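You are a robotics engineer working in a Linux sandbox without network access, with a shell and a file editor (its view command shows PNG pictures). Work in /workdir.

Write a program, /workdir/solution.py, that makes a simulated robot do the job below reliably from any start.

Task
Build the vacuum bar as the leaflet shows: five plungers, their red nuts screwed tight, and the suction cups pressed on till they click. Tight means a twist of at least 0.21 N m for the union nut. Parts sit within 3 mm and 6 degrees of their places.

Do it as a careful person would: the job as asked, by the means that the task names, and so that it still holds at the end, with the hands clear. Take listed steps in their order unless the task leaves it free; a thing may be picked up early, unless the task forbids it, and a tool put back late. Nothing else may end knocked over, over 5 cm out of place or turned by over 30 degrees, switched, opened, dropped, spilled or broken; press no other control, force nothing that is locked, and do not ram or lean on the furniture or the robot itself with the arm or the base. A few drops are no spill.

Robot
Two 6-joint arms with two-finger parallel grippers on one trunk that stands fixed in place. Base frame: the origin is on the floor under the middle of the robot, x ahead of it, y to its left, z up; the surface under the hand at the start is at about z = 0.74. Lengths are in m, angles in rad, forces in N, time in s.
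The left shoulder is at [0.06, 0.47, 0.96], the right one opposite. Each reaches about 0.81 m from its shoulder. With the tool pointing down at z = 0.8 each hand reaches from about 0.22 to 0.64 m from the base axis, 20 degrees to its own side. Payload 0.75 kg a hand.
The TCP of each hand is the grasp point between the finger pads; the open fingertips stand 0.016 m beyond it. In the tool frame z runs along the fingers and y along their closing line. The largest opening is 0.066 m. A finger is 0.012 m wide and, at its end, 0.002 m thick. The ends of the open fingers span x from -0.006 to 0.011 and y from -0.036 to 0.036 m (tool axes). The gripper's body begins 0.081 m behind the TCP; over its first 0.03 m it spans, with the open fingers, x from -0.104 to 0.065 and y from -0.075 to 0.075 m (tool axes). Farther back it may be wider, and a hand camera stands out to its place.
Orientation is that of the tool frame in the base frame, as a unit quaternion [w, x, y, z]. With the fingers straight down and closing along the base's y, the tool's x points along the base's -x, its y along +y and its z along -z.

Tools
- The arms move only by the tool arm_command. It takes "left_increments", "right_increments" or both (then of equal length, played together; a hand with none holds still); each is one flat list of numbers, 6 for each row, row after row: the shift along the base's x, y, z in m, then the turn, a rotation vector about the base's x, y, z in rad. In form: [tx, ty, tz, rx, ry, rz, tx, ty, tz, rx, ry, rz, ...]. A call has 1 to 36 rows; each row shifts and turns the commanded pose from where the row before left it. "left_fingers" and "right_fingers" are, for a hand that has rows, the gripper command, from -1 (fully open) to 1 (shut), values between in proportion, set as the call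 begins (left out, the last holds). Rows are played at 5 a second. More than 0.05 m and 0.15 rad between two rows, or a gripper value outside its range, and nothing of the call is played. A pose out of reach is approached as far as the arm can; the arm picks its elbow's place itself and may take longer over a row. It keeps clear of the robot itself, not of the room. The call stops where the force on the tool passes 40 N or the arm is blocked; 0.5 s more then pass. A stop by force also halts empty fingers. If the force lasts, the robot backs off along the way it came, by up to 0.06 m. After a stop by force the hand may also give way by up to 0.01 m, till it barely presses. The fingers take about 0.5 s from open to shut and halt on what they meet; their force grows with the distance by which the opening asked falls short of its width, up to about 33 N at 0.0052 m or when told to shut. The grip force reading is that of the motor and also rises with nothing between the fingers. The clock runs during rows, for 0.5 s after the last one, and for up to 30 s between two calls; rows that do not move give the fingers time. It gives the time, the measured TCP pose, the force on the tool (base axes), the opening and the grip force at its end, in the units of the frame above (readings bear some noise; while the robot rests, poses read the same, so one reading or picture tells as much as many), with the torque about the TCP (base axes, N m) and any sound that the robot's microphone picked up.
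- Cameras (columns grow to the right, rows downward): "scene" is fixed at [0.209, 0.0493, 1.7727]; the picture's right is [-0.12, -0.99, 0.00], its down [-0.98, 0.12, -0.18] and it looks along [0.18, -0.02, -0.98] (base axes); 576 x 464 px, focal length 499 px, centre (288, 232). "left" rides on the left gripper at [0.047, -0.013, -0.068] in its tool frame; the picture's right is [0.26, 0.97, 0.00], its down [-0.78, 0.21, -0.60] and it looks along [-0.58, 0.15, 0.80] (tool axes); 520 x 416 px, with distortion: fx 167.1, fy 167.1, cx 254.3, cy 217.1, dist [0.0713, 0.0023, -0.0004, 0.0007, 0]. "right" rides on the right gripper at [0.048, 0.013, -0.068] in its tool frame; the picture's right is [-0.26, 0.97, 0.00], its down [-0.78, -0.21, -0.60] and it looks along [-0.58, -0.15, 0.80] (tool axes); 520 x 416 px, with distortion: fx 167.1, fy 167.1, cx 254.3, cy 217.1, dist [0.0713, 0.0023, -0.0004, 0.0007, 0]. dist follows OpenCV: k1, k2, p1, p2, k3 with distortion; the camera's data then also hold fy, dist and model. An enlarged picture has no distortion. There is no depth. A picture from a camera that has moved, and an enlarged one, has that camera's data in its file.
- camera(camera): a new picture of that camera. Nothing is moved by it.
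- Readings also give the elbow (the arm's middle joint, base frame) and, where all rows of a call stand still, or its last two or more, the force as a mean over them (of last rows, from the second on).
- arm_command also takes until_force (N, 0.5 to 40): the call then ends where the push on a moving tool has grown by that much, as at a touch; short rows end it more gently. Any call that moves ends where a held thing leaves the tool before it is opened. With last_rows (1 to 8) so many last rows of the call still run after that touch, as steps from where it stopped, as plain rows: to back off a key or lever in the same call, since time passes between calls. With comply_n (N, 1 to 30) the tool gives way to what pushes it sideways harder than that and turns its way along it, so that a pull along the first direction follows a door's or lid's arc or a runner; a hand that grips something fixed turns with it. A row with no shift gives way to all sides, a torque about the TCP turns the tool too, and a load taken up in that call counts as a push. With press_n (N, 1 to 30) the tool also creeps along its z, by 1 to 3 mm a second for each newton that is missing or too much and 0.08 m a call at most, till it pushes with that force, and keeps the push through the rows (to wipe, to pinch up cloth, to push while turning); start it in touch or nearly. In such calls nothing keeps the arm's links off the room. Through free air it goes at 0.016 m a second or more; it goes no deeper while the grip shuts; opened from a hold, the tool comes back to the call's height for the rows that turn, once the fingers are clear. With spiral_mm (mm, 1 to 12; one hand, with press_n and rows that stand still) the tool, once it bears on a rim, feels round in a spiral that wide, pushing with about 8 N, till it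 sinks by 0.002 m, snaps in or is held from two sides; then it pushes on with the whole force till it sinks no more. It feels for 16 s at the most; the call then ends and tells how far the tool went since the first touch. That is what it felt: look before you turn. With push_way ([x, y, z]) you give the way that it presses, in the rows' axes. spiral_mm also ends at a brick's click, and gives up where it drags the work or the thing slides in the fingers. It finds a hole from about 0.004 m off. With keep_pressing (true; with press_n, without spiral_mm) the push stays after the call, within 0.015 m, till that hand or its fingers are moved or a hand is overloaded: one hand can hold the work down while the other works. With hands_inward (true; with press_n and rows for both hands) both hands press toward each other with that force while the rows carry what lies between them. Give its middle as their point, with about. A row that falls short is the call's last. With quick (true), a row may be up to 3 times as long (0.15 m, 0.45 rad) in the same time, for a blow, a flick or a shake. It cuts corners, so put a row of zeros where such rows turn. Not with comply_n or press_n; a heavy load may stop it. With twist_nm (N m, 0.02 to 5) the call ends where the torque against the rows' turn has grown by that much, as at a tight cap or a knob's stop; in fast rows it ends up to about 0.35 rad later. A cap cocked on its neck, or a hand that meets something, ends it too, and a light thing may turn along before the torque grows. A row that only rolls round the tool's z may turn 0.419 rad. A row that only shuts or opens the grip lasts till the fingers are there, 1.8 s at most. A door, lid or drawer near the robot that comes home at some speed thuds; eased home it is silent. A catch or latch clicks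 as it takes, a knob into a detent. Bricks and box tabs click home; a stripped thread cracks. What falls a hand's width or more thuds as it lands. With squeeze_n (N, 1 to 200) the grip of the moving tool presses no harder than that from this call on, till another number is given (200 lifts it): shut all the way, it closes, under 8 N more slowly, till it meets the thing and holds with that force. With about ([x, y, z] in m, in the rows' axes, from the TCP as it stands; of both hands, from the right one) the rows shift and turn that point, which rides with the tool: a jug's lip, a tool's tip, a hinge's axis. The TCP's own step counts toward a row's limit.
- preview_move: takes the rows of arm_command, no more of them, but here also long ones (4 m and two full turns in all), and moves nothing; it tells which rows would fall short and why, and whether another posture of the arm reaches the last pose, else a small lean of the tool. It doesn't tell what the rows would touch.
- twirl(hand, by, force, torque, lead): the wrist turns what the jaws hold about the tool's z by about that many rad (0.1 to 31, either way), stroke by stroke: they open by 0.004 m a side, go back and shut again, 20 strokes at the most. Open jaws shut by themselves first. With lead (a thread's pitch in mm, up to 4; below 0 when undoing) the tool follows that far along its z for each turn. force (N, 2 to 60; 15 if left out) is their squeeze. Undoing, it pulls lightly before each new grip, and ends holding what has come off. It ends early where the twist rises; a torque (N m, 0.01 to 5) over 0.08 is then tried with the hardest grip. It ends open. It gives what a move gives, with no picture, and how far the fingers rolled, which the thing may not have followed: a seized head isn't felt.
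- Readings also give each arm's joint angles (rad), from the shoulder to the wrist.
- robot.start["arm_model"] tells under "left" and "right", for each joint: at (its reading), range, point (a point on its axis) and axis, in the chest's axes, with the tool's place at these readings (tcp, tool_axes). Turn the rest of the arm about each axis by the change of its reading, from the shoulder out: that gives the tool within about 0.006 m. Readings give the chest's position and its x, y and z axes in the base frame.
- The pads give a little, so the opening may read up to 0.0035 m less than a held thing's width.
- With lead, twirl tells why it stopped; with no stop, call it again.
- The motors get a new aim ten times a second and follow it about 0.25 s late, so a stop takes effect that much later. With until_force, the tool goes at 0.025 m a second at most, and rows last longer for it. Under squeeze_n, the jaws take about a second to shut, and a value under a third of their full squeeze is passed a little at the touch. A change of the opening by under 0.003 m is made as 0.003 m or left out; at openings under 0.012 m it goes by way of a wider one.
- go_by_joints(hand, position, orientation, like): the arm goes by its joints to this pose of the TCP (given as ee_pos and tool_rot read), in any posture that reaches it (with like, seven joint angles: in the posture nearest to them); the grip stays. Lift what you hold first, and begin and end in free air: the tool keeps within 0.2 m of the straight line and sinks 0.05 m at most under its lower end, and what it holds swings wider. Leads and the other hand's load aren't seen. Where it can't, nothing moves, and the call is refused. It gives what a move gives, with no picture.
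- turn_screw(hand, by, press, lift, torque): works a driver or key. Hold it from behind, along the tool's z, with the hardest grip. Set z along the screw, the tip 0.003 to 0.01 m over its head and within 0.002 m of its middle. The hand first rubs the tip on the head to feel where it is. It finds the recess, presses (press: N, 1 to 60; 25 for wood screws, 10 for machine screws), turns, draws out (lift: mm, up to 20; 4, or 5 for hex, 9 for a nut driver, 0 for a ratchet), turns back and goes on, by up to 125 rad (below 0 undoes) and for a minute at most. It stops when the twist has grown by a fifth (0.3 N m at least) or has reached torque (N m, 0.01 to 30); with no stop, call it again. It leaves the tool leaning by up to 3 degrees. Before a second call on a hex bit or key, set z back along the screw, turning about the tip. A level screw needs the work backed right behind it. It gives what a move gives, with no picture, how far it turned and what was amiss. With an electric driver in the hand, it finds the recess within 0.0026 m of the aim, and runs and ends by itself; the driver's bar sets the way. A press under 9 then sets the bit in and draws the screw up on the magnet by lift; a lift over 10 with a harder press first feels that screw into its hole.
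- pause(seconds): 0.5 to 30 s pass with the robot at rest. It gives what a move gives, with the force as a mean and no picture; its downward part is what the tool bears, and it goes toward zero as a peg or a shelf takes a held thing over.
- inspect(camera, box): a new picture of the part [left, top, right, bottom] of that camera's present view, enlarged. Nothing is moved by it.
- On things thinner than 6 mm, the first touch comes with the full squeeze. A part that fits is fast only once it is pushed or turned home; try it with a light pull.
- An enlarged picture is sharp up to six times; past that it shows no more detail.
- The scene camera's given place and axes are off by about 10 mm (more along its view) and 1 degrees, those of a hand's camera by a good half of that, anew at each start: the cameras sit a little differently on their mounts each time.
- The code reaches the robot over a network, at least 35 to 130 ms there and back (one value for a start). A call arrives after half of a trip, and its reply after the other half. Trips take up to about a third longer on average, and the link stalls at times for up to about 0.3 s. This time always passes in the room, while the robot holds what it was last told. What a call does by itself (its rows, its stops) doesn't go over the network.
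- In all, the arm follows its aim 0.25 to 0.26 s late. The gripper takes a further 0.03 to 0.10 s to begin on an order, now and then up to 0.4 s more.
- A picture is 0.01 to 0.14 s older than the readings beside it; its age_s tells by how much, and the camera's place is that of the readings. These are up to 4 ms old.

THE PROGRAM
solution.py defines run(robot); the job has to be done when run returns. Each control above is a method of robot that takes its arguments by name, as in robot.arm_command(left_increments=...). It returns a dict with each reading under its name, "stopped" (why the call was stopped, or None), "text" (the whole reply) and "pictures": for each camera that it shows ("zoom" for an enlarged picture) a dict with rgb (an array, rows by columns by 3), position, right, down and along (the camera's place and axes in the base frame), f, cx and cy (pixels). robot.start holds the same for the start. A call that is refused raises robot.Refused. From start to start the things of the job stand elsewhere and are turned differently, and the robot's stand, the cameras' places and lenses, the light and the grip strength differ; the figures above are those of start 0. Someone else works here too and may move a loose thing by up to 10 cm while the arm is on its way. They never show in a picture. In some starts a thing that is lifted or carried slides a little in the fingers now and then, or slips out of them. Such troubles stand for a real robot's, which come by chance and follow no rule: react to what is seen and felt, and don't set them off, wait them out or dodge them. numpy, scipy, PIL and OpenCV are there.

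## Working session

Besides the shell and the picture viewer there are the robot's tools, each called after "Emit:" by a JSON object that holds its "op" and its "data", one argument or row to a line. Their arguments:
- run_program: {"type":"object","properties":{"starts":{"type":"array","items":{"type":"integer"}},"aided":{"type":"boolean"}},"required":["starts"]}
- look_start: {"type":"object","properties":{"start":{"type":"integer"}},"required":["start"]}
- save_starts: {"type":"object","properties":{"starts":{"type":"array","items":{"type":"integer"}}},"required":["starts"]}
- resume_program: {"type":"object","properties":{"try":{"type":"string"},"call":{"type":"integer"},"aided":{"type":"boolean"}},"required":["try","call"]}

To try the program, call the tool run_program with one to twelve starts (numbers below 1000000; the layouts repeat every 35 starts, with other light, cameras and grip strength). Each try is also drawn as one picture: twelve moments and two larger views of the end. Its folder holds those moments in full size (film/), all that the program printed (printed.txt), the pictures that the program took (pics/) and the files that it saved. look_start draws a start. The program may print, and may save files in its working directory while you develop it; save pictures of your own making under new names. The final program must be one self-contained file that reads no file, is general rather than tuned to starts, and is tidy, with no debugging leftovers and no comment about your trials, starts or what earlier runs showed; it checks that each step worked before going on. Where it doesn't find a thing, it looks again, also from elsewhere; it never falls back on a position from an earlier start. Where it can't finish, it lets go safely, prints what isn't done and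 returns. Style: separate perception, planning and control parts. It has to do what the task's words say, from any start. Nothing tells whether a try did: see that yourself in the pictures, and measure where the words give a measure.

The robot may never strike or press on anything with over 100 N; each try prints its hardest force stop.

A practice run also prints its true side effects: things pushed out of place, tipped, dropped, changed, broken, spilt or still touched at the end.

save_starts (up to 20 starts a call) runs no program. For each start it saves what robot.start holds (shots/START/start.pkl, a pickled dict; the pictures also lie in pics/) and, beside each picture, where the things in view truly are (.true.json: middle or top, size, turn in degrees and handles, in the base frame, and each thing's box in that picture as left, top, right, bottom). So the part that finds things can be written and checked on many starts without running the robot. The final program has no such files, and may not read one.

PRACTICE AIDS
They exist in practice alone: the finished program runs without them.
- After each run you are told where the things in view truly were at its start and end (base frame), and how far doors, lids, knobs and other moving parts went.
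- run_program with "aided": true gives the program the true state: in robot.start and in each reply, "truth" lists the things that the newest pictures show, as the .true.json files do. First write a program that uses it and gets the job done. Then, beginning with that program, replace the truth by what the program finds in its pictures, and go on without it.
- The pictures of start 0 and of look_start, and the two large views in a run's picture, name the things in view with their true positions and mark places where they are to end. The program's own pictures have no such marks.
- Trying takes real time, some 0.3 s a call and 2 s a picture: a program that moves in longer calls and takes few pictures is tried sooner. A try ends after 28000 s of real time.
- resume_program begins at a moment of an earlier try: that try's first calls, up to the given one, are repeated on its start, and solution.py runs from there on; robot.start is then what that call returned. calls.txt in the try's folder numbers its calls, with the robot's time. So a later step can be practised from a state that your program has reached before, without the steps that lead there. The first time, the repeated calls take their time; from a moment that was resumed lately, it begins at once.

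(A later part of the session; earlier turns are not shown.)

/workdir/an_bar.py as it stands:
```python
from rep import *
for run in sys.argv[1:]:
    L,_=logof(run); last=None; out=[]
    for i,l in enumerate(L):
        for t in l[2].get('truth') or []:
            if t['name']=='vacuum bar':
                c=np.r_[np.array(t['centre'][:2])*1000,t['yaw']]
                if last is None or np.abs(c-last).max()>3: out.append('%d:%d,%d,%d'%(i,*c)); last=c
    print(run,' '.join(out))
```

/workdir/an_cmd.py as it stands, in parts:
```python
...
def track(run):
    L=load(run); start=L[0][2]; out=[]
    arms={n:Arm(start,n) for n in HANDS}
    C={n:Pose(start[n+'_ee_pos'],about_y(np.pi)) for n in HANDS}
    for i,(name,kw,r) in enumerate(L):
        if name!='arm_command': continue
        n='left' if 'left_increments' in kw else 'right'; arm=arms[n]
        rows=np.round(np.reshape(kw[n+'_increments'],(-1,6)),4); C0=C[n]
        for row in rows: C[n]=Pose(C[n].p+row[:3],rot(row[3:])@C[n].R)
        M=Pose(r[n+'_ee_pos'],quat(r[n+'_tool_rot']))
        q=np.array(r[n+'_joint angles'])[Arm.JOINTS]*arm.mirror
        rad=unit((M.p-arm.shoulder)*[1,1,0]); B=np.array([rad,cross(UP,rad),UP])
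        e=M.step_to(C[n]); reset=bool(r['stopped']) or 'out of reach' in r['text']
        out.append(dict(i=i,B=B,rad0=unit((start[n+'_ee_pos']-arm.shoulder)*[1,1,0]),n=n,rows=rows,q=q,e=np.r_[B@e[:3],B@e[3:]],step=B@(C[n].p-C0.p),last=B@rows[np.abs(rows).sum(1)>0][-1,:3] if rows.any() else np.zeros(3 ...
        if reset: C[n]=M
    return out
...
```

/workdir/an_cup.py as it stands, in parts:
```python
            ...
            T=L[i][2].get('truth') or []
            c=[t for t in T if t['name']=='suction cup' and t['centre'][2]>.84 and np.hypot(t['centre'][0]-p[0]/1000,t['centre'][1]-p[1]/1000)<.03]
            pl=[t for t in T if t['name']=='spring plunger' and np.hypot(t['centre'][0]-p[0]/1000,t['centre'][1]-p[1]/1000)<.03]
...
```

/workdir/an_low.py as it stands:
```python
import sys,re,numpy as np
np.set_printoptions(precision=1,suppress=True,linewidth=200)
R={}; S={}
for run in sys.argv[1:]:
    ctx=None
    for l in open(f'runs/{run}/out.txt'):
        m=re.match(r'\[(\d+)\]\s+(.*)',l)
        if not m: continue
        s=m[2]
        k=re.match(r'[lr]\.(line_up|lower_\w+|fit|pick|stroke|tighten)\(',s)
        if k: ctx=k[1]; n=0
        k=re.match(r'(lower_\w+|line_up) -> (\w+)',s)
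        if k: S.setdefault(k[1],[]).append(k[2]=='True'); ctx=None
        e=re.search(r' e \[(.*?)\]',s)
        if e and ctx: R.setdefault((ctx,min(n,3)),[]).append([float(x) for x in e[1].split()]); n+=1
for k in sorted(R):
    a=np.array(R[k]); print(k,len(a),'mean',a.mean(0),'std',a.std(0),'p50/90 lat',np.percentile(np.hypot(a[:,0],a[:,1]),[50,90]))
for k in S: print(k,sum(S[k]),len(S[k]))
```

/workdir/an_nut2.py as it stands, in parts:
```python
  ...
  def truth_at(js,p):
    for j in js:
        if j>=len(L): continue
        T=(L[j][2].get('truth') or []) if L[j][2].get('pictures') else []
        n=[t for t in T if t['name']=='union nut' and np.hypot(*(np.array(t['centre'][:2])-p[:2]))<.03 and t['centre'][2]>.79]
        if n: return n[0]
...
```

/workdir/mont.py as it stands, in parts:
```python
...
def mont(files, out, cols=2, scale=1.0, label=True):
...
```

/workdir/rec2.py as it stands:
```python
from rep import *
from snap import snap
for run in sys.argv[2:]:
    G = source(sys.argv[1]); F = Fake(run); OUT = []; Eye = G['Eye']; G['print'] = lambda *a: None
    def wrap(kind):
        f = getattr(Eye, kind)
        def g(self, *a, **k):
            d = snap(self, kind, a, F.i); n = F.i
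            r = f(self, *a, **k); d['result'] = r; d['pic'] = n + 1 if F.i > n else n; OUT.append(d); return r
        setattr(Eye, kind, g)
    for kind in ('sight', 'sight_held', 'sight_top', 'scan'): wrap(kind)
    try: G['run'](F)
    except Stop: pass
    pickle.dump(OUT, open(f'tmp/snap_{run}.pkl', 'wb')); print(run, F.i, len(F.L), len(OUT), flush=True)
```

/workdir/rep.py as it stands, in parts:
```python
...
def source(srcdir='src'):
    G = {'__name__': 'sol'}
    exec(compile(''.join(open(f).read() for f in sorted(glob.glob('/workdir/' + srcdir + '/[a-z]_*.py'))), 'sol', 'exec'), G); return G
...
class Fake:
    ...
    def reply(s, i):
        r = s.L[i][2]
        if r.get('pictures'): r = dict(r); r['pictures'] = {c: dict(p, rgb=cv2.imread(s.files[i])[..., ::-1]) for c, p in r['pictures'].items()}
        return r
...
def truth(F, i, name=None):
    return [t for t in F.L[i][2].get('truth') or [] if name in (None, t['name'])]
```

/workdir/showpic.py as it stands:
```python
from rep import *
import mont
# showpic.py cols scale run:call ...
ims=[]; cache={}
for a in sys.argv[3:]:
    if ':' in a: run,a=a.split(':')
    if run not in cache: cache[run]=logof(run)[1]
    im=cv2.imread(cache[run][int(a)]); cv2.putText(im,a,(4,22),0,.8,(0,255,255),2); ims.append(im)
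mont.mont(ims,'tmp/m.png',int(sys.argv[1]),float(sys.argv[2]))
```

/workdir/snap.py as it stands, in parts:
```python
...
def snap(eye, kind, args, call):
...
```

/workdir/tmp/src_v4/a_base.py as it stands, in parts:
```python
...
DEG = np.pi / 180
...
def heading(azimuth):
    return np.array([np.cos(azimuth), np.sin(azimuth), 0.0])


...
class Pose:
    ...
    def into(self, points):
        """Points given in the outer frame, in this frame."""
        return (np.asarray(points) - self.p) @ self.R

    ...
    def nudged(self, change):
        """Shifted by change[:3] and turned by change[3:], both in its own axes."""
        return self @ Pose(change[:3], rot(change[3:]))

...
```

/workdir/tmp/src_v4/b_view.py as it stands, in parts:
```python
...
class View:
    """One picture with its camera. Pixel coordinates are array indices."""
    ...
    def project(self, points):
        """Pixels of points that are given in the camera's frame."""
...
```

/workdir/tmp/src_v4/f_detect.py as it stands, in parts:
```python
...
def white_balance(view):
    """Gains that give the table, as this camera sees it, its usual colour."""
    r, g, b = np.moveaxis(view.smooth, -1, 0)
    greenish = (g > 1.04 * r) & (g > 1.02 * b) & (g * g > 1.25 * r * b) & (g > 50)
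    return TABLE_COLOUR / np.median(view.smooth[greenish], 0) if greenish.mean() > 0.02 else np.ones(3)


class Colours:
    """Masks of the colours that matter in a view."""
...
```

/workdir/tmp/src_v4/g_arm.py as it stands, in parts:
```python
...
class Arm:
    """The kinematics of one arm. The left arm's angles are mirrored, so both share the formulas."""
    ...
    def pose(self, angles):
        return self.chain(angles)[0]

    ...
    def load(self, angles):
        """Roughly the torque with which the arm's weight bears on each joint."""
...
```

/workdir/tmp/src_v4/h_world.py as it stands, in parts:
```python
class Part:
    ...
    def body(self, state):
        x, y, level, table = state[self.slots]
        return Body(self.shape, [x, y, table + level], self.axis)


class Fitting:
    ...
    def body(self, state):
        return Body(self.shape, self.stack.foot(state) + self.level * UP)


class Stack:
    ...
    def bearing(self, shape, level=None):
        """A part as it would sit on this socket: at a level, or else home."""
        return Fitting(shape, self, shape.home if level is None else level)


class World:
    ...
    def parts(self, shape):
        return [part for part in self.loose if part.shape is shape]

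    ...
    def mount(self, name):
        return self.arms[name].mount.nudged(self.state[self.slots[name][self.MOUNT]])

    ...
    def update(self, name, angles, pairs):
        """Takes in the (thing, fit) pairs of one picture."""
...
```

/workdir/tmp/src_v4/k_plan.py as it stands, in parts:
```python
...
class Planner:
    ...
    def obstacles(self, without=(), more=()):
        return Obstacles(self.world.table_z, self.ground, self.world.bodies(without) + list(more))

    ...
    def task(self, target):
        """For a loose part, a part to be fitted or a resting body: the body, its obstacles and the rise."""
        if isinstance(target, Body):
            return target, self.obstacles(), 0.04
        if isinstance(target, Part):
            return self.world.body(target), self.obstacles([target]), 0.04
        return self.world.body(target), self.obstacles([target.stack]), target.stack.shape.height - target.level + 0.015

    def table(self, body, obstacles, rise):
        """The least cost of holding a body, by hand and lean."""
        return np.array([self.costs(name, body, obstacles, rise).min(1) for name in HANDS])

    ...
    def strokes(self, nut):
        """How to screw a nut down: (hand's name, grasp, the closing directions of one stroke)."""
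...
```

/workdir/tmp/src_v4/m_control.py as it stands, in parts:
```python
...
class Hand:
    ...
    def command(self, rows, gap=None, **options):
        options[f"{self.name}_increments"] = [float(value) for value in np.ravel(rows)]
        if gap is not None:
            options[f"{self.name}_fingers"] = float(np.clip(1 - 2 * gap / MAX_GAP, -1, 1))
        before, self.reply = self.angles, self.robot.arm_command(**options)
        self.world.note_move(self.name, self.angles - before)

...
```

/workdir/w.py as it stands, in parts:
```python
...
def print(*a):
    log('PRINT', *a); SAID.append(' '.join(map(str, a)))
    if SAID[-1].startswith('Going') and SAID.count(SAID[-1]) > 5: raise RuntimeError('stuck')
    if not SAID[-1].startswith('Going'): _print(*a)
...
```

View /workdir/tmp/m.png

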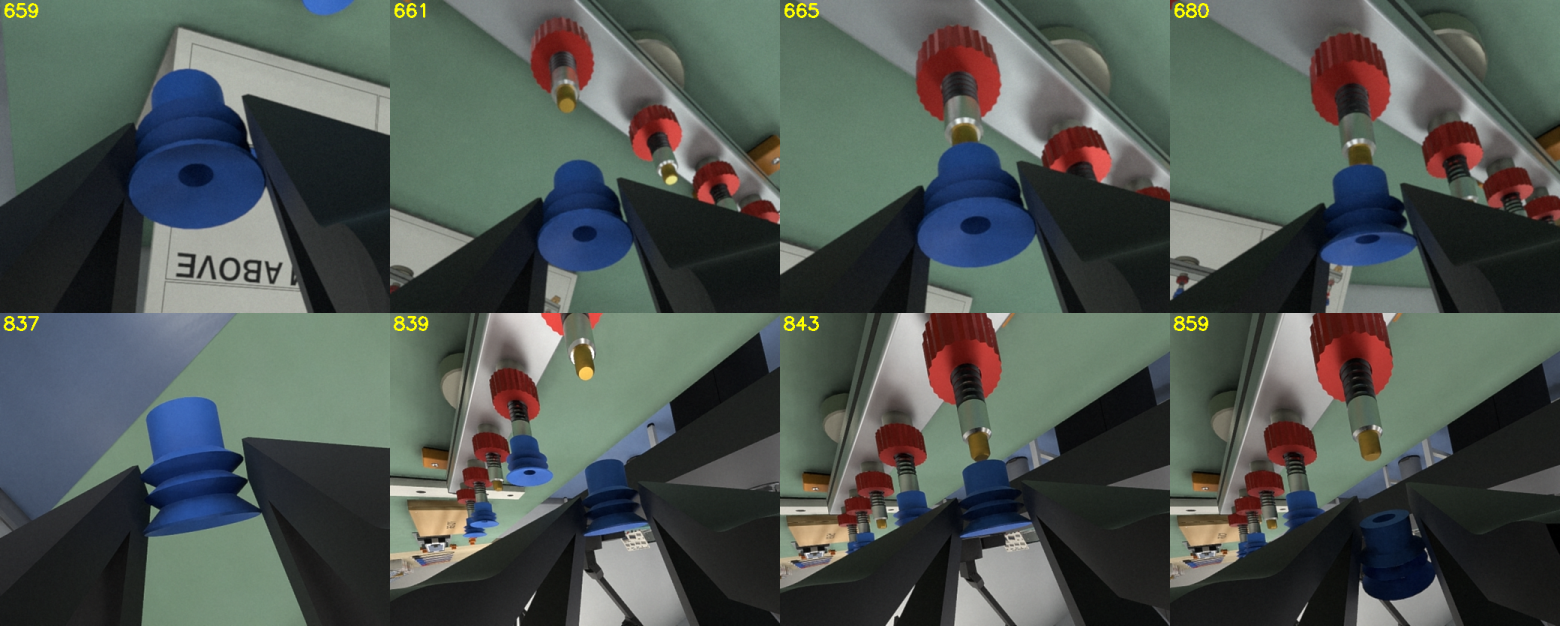

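```bash
cd /workdir
cat > ck.py <<'EOF'
from rep import *
import builtins
def ck(run, call, srcdir='tmp/src_v4'):
    G = source(srcdir); builtins.SOL = G
    class U(pickle.Unpickler):
        def persistent_load(s, k): return None if k == 'robot' else {x.name: x for x in (*G['ORDER'], G['SOCKET'])}[k]
    return G, U(open(f'/workdir/runs/{run}/state_{call}.pkl', 'rb')).load()[1]
def heightmap(ob, marks=()):
    h = ob.heights; im = cv2.applyColorMap(np.uint8(np.clip(h / .15, 0, 1) * 255), cv2.COLORMAP_JET); im[h < 0] = 255
    return im[::-1, ::-1].copy()
EOF
ls runs/017_start7/state_* runs/017_start6/state_* | tr '\n' ' ' | sed 's/runs.017_start//g;s/state_//g;s/.pkl//g'; cat tmp/rec_*.txt; ./py - <<'EOF'
from ck import *
import mont
ims=[]
for run,call,sh in (('017_start7',411,'NUT'),('017_start6',971,'CUP')):
    G,job=ck(run,call); w,p=job.world,job.planner; s=G[sh]
    ims.append(heightmap(p.obstacles()))
    for part in w.parts(s): print('part',w.body(part).foot*1000,w.body(part).axis,p.table(*p.task(part)).min(1))
    for st in w.stacks:
        if st.wanted is s: print('stack',st.number,w.body(st).foot*1000,p.table(*p.task(st.bearing(s))).min(1))
mont.mont(ims,'tmp/m.png',2,1)
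EOF
```

```text
6/118 6/139 6/160 6/183 6/209 6/289 6/312 6/349 6/376 6/413 6/439 6/477 6/501 6/527 6/568 6/59 6/594 6/610 6/627 6/652 6/703 6/737 6/755 6/826 6/944 6/97 6/971 6/972 6/974 6/976 6/978 6/980 7/114 7/137 7/159 7/183 7/229 7/252 7/294 7/317 7/354 7/377 7/411 7/412 7/414 7/417 7/419 7/421 7/48 7/69 7/91 part [ 257.5 -221.3  740.2] [0. 0. 1.] [inf inf]
stack 0 [418.6 -21.1 788.2] [0.8 0.6]
part [372.9 -11.  749.7] [-0.  -1.   0.2] [inf inf]
stack 0 [406.  -55.6 788.2] [1.7 0.5]
```

View /workdir/tmp/m.png

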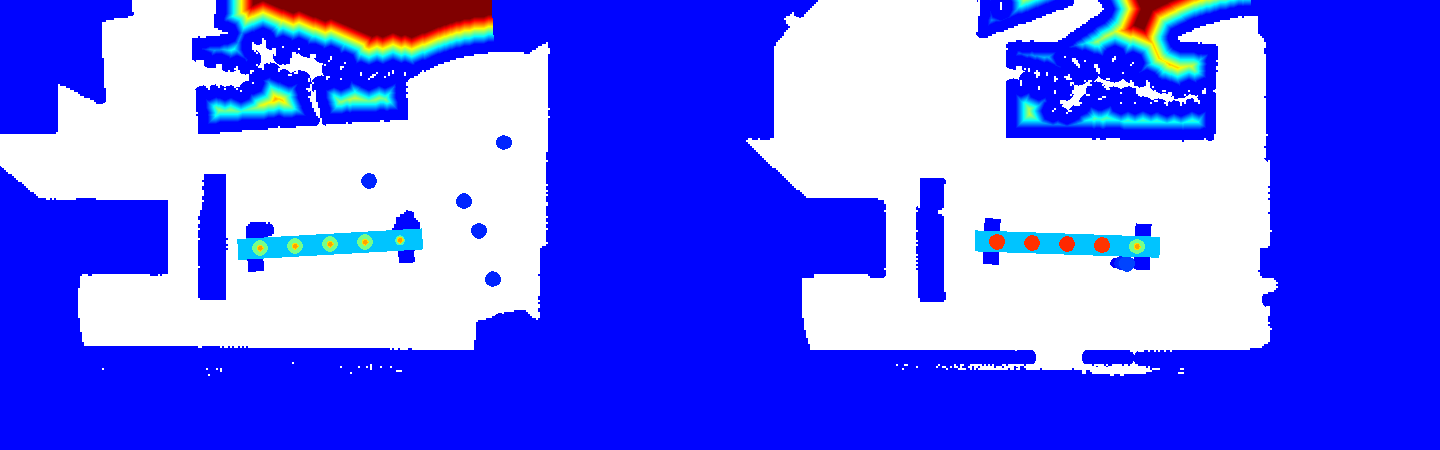

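```bash
cd /workdir && cat > an_off.py <<'EOF'
from rep import *
from scipy.optimize import least_squares
RUN,hand=sys.argv[1:3]; G=source('tmp/src_v4'); globals().update({k:v for k,v in G.items() if k[0]!='_' and k!='run'}); F=Fake(RUN); arm=Arm(F.start,hand); D=[]
for i in range(1,int(sys.argv[3])):
    if F.L[i][0]=='arm_command': q=np.array(F.L[i][2][hand+'_joint angles'])[Arm.JOINTS]*arm.mirror
    if F.L[i][0]!='camera' or F.L[i][1]['camera']!=hand: continue
    v=View(list(F.reply(i)['pictures'].values())[0]); c=Colours(v,white_balance(arm.wide_view))
    for name,m in (('union nut',c.red),('suction cup',c.blue)):
        n,lab,st,cen=cv2.connectedComponentsWithStats(np.uint8(m))
        for k in range(1,n):
            if st[k,4]>60 and st[k,0]>0 and st[k,1]>0: D.append((q,v,st[k,:2]+(st[k,2:4]-1)/2,np.array([t['centre'] for t in truth(F,0,name)+truth(F,i,name)])))
def res(x):
    out=[]
    for q,v,px,P in D:
        e=v.project((arm.pose(q+x[:6])@arm.mount.nudged(x[6:])).into(P))-px; out.append(e[np.argmin(np.hypot(*e.T))])
    return np.r_[np.ravel(out),x[:6]/(5*DEG),x[6:9]/.007,x[9:]/(.5*DEG)]
x=np.zeros(12)
for s in (30,10,3,1.5): x=least_squares(res,x,loss='cauchy',f_scale=s,x_scale=.01).x
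print(len(D),x[:6]/DEG,x[6:9]*1000,x[9:]/DEG,np.median(np.abs(res(x)[:-12])))
EOF
./py an_off.py 017_start2 left 185; ./py an_off.py 017_start2 right 90; cat tmp/rec_*.txt
```

```text
38 [ 22.1   9.9 -14.5 -20.   12.5  13.8] [ 12.5 157.1 353.6] [66.6 -3.7  0.3] 14.081801617010711
39 [-0.7 -0.1  0.5  2.1 -0.9  2.7] [-6.1 -0.3 15.4] [-0.1 -0.2 -0.1] 0.5467479680924896
```

```bash
cd /workdir && ./py - <<'EOF'
import sys; sys.argv=['','017_start2','left','185']
src=open('an_off.py').read().split('x=np.zeros(12)')[0]; exec(src)
rng=np.random.default_rng(0); best=[]
cands=[np.r_[rng.normal(0,1,6)*np.array([1.5,1.5,1.5,3,4,4])*DEG,.005,.006,.004,0,0,0] for _ in range(500)]
cands.sort(key=lambda x:np.sum(np.log1p((res(x)[:-12]/10)**2)))
for x in cands[:4]:
    for s in (8,3,1.5): x=least_squares(res,x,loss='cauchy',f_scale=s,x_scale=.01).x
    print(x[:6]/DEG,x[6:9]*1000,x[9:]/DEG,np.median(np.abs(res(x)[:-12])))
EOF
cat tmp/rec_*.txt
```

```text
[-0.7 -0.1  1.3  4.9 -3.3  1.3] [ 1.5 19.2 13.3] [ 3.  -0.6 -0.3] 1.8160424678495986
[-2.3  1.3 -2.9  5.9  0.5 -1.1] [17.7  1.2 17. ] [ 1.4 -2.5 -0.2] 2.146093277244617
[-2.3  1.3 -2.9  5.9  0.5 -1.1] [17.7  1.2 17. ] [ 1.4 -2.5 -0.2] 2.1460934108619796
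[-0.7 -0.1  1.3  4.9 -3.3  1.3] [ 1.5 19.2 13.3] [ 3.  -0.6 -0.3] 1.8160420843563116
017_start5 1037 1038 478
```

```bash
cd /workdir && ./py - <<'EOF'
import sys; sys.argv=['','017_start2','left','185']
src=open('an_off.py').read().split('x=np.zeros(12)')[0]; exec(src)
x=np.array([-0.7,-0.1,1.3,4.9,-3.3,1.3,1.5,19.2,13.3,3,-.6,-.3])*np.r_[[DEG]*6,[.001]*3,[DEG]*3]
r=res(x)[:-12].reshape(-1,2)
for d,e in zip(D,r): print((d[0]/DEG).round().astype(int).tolist(),d[2],e,end=' | ')
print(D[0][1].f,D[0][1].centre,D[0][1].dist,arm.mount.p*1000)
EOF
```

```text
[-56, 17, 76, 21, 73, -59] [46.5 94.5] [0.7 6.7] | [-56, 17, 76, 21, 73, -60] [45.5 92.5] [0.9 6.6] | [-56, 17, 76, 21, 73, -60] [45.  92.5] [1.4 6.6] | [-55, 10, 92, 5, 69, -27] [167.5  33.5] [-0.3 -0.1] | [-55, 10, 92, 5, 69, -27] [54.  79.5] [2.1 0.6] | [-55, 10, 92, 5, 69, -27] [380.  89.] [-1.   0.3] | [-55, 10, 92, 5, 69, -27] [ 52.  141.5] [3.1 7. ] | [-55, 10, 92, 5, 69, -27] [127.5 141. ] [ 0.3 -1.1] | [3, 18, 86, -24, 66, 69] [91.5 62.5] [-0.5 -0.8] | [3, 18, 86, -24, 66, 69] [ 44.5 232. ] [-0.7 -0.9] | [3, 18, 86, -24, 66, 69] [ 10.5 233.5] [ 0.8 -1.7] | [-33, -11, 114, 10, 71, -67] [206.5  72.5] [ 0.3 -1.5] | [-21, 16, 88, 4, 45, -6] [487.  236.5] [-601.8 -141.1] | [1, 19, 83, -21, 69, 65] [97.5 61.5] [-0.3 -0.9] | [2, 11, 87, 4, 71, -2] [234.  280.5] [-578.1 -886.2] | [2, 11, 87, 4, 71, -2] [418.5  67. ] [-39103.9 -13861.6] | [2, 11, 89, 4, 71, -3] [232.  290.5] [-545.8 -823.7] | [2, 11, 89, 4, 71, -3] [411.5  83. ] [-28423.9  -9851.9] | [1, 18, 82, -20, 71, 64] [104.   65.5] [ 0.  -0.3] | [-21, 15, 88, 5, 47, -7] [468.5 233. ] [-590.5 -142.4] | [-31, 18, 77, 5, 86, -97] [294.5 100.5] [ 5.6 -6.7] | [-34, -11, 112, 14, 74, -73] [206.5  31. ] [ 0.5 -1.6] | [-43, -12, 114, 5, 78, 2] [259.5 169. ] [1.3 4.7] | [-43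, -12, 114, 5, 78, 2] [ 47.5 236. ] [ 0.7 -0.9] | [-43, -12, 114, 5, 78, 2] [ 54.5 269.5] [-1.1  4.3] | [-56, 9, 89, 9, 73, -33] [355.5  86.5] [-0.7  1. ] | [-56, 9, 89, 9, 73, -33] [103.  117.5] [ 2.1 -1.1] | [-58, 14, 85, -5, 69, 29] [217.  89.] [0.1 4.8] | [-58, 14, 85, -5, 69, 29] [205.  182.5] [0.2 4. ] | [-58, 14, 85, -5, 69, 29] [245.5 183.5] [-0.8  3.3] | [-58, 14, 85, -5, 69, 29] [483. 181.] [-215.2   76.3] | [-58, 14, 85, -5, 69, 29] [131.5 317. ] [ 77.8 -62.7] | [-58, 14, 85, -5, 69, 29] [120. 345.] [ 89.3 -90.7] | [-58, 14, 85, -5, 69, 29] [112. 359.] [  97.3 -104.7] | [-51, 15, 94, 4, 37, -6] [85. 85.] [-2.9  1. ] | [-51, 15, 94, 4, 37, -6] [128.  36.] [-3.7 -3.1] | [-51, 15, 94, 4, 37, -6] [ 45.5 125.5] [-0.6 -0.6] | [-51, 15, 94, 4, 37, -6] [101.5 132. ] [-2.5  0.1] | 167.1 [253.8 216.6] [ 0.1  0.  -0.   0.   0. ] [ 47.1 -13.  -68.7]
```

```bash
cd /workdir && ./py - <<'EOF'
import sys; sys.argv=['','017_start2','left','185']
src=open('an_off.py').read().split('x=np.zeros(12)')[0]; exec(src)
bar=truth(F,9,'vacuum bar')[0]; S=np.array([np.r_[bar['centre'][:2],.805]+k*.07*heading(bar['yaw']*DEG) for k in range(-2,3)])
def Q(i):
    while F.L[i][0]!='arm_command': i-=1
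    return np.array(F.L[i][2]['left_joint angles'])[Arm.JOINTS]*arm.mirror
v=D[0][1]; E=[]
for i,pts in ((9,[(33,47),(91,61),(144,73),(193,81),(239,89)]),(23,[(147,69),(114,99),(89,122),(70,140)])):
    for k,p in enumerate(pts): E.append((Q(i),v,np.array(p,float),S[[4-k if i==9 else k]]))
N=lambda x,y:np.array([[x,y,.747]])
E+=[(Q(9),v,np.array([45.,92]),N(.653,-.327)),(Q(9),v,np.array([426.,22]),N(.416,.275)),(Q(16),v,np.array([167.5,33.5]),N(.277,.032)),(Q(16),v,np.array([54,79.5]),N(.27,-.138)),(Q(16),v,np.array([380.,89]),N(.416,.275)),(Q(16),v,np.array([127.5,141]),N(.353,-.115)+[0,0,.007])]
D0=D; D=E
x=least_squares(res,np.zeros(12),x_scale=.01).x
print(x[:6]/DEG,x[6:9]*1000,x[9:]/DEG,res(x)[:-12])
D=E+D0
for s in (8,3,1.5): x=least_squares(res,x,loss='cauchy',f_scale=s,x_scale=.01).x
print(x[:6]/DEG,x[6:9]*1000,x[9:]/DEG,res(x)[:-12].round())
EOF
```

```text
[-3.6  0.5 -0.4  6.7 -1.9 -1.9] [7.9 4.5 7.7] [-0.   0.2  0.1] [-2.5 -0.4 -0.7  0.  -0.1 -0.   0.1  1.9  0.8  2.   0.7 -1.1  0.3  0.9  0.   0.6 -1.1 -0.1  2.9 -0.7  0.4 -1.   0.8 -0.1  0.2  0.2 -2.1 -0.3  1.1 -1.4]
[-2.1  0.6 -0.4  6.1 -2.2 -0.2] [-3.   5.8  1.9] [0.5 0.5 0.3] [     -5.      -1.      -2.      -0.      -0.      -1.       1.       1.       2.       1.      -2.       1.      -2.       2.      -3.       1.      -4.       1.       0.       1.       0.      -3.       4.       1.
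       3.       1.      -2.       0.       3.      -1.      -0.       1.      -0.       0.       0.       0.       4.       1.       3.       1.      -2.       0.       4.       6.       3.      -2.      -1.      -0.
      -0.      -0.       0.      -1.       5.      -2.    -610.    -142.      -1.      -1.    -618.    -937. 3077988. 1968827.    -580.    -863. 3126191. 1969170.      -1.      -0.    -600.    -144.       5.      -1.
       6.      -3.      -1.       0.      -0.      -3.      -0.       1.      -1.      -0.       4.      -3.       1.       3.       1.       1.      -0.       0.    -216.      70.      78.     -67.      90.     -95.
      98.    -109.       1.       0.       3.      -3.       1.      -2.       0.      -1.]
```

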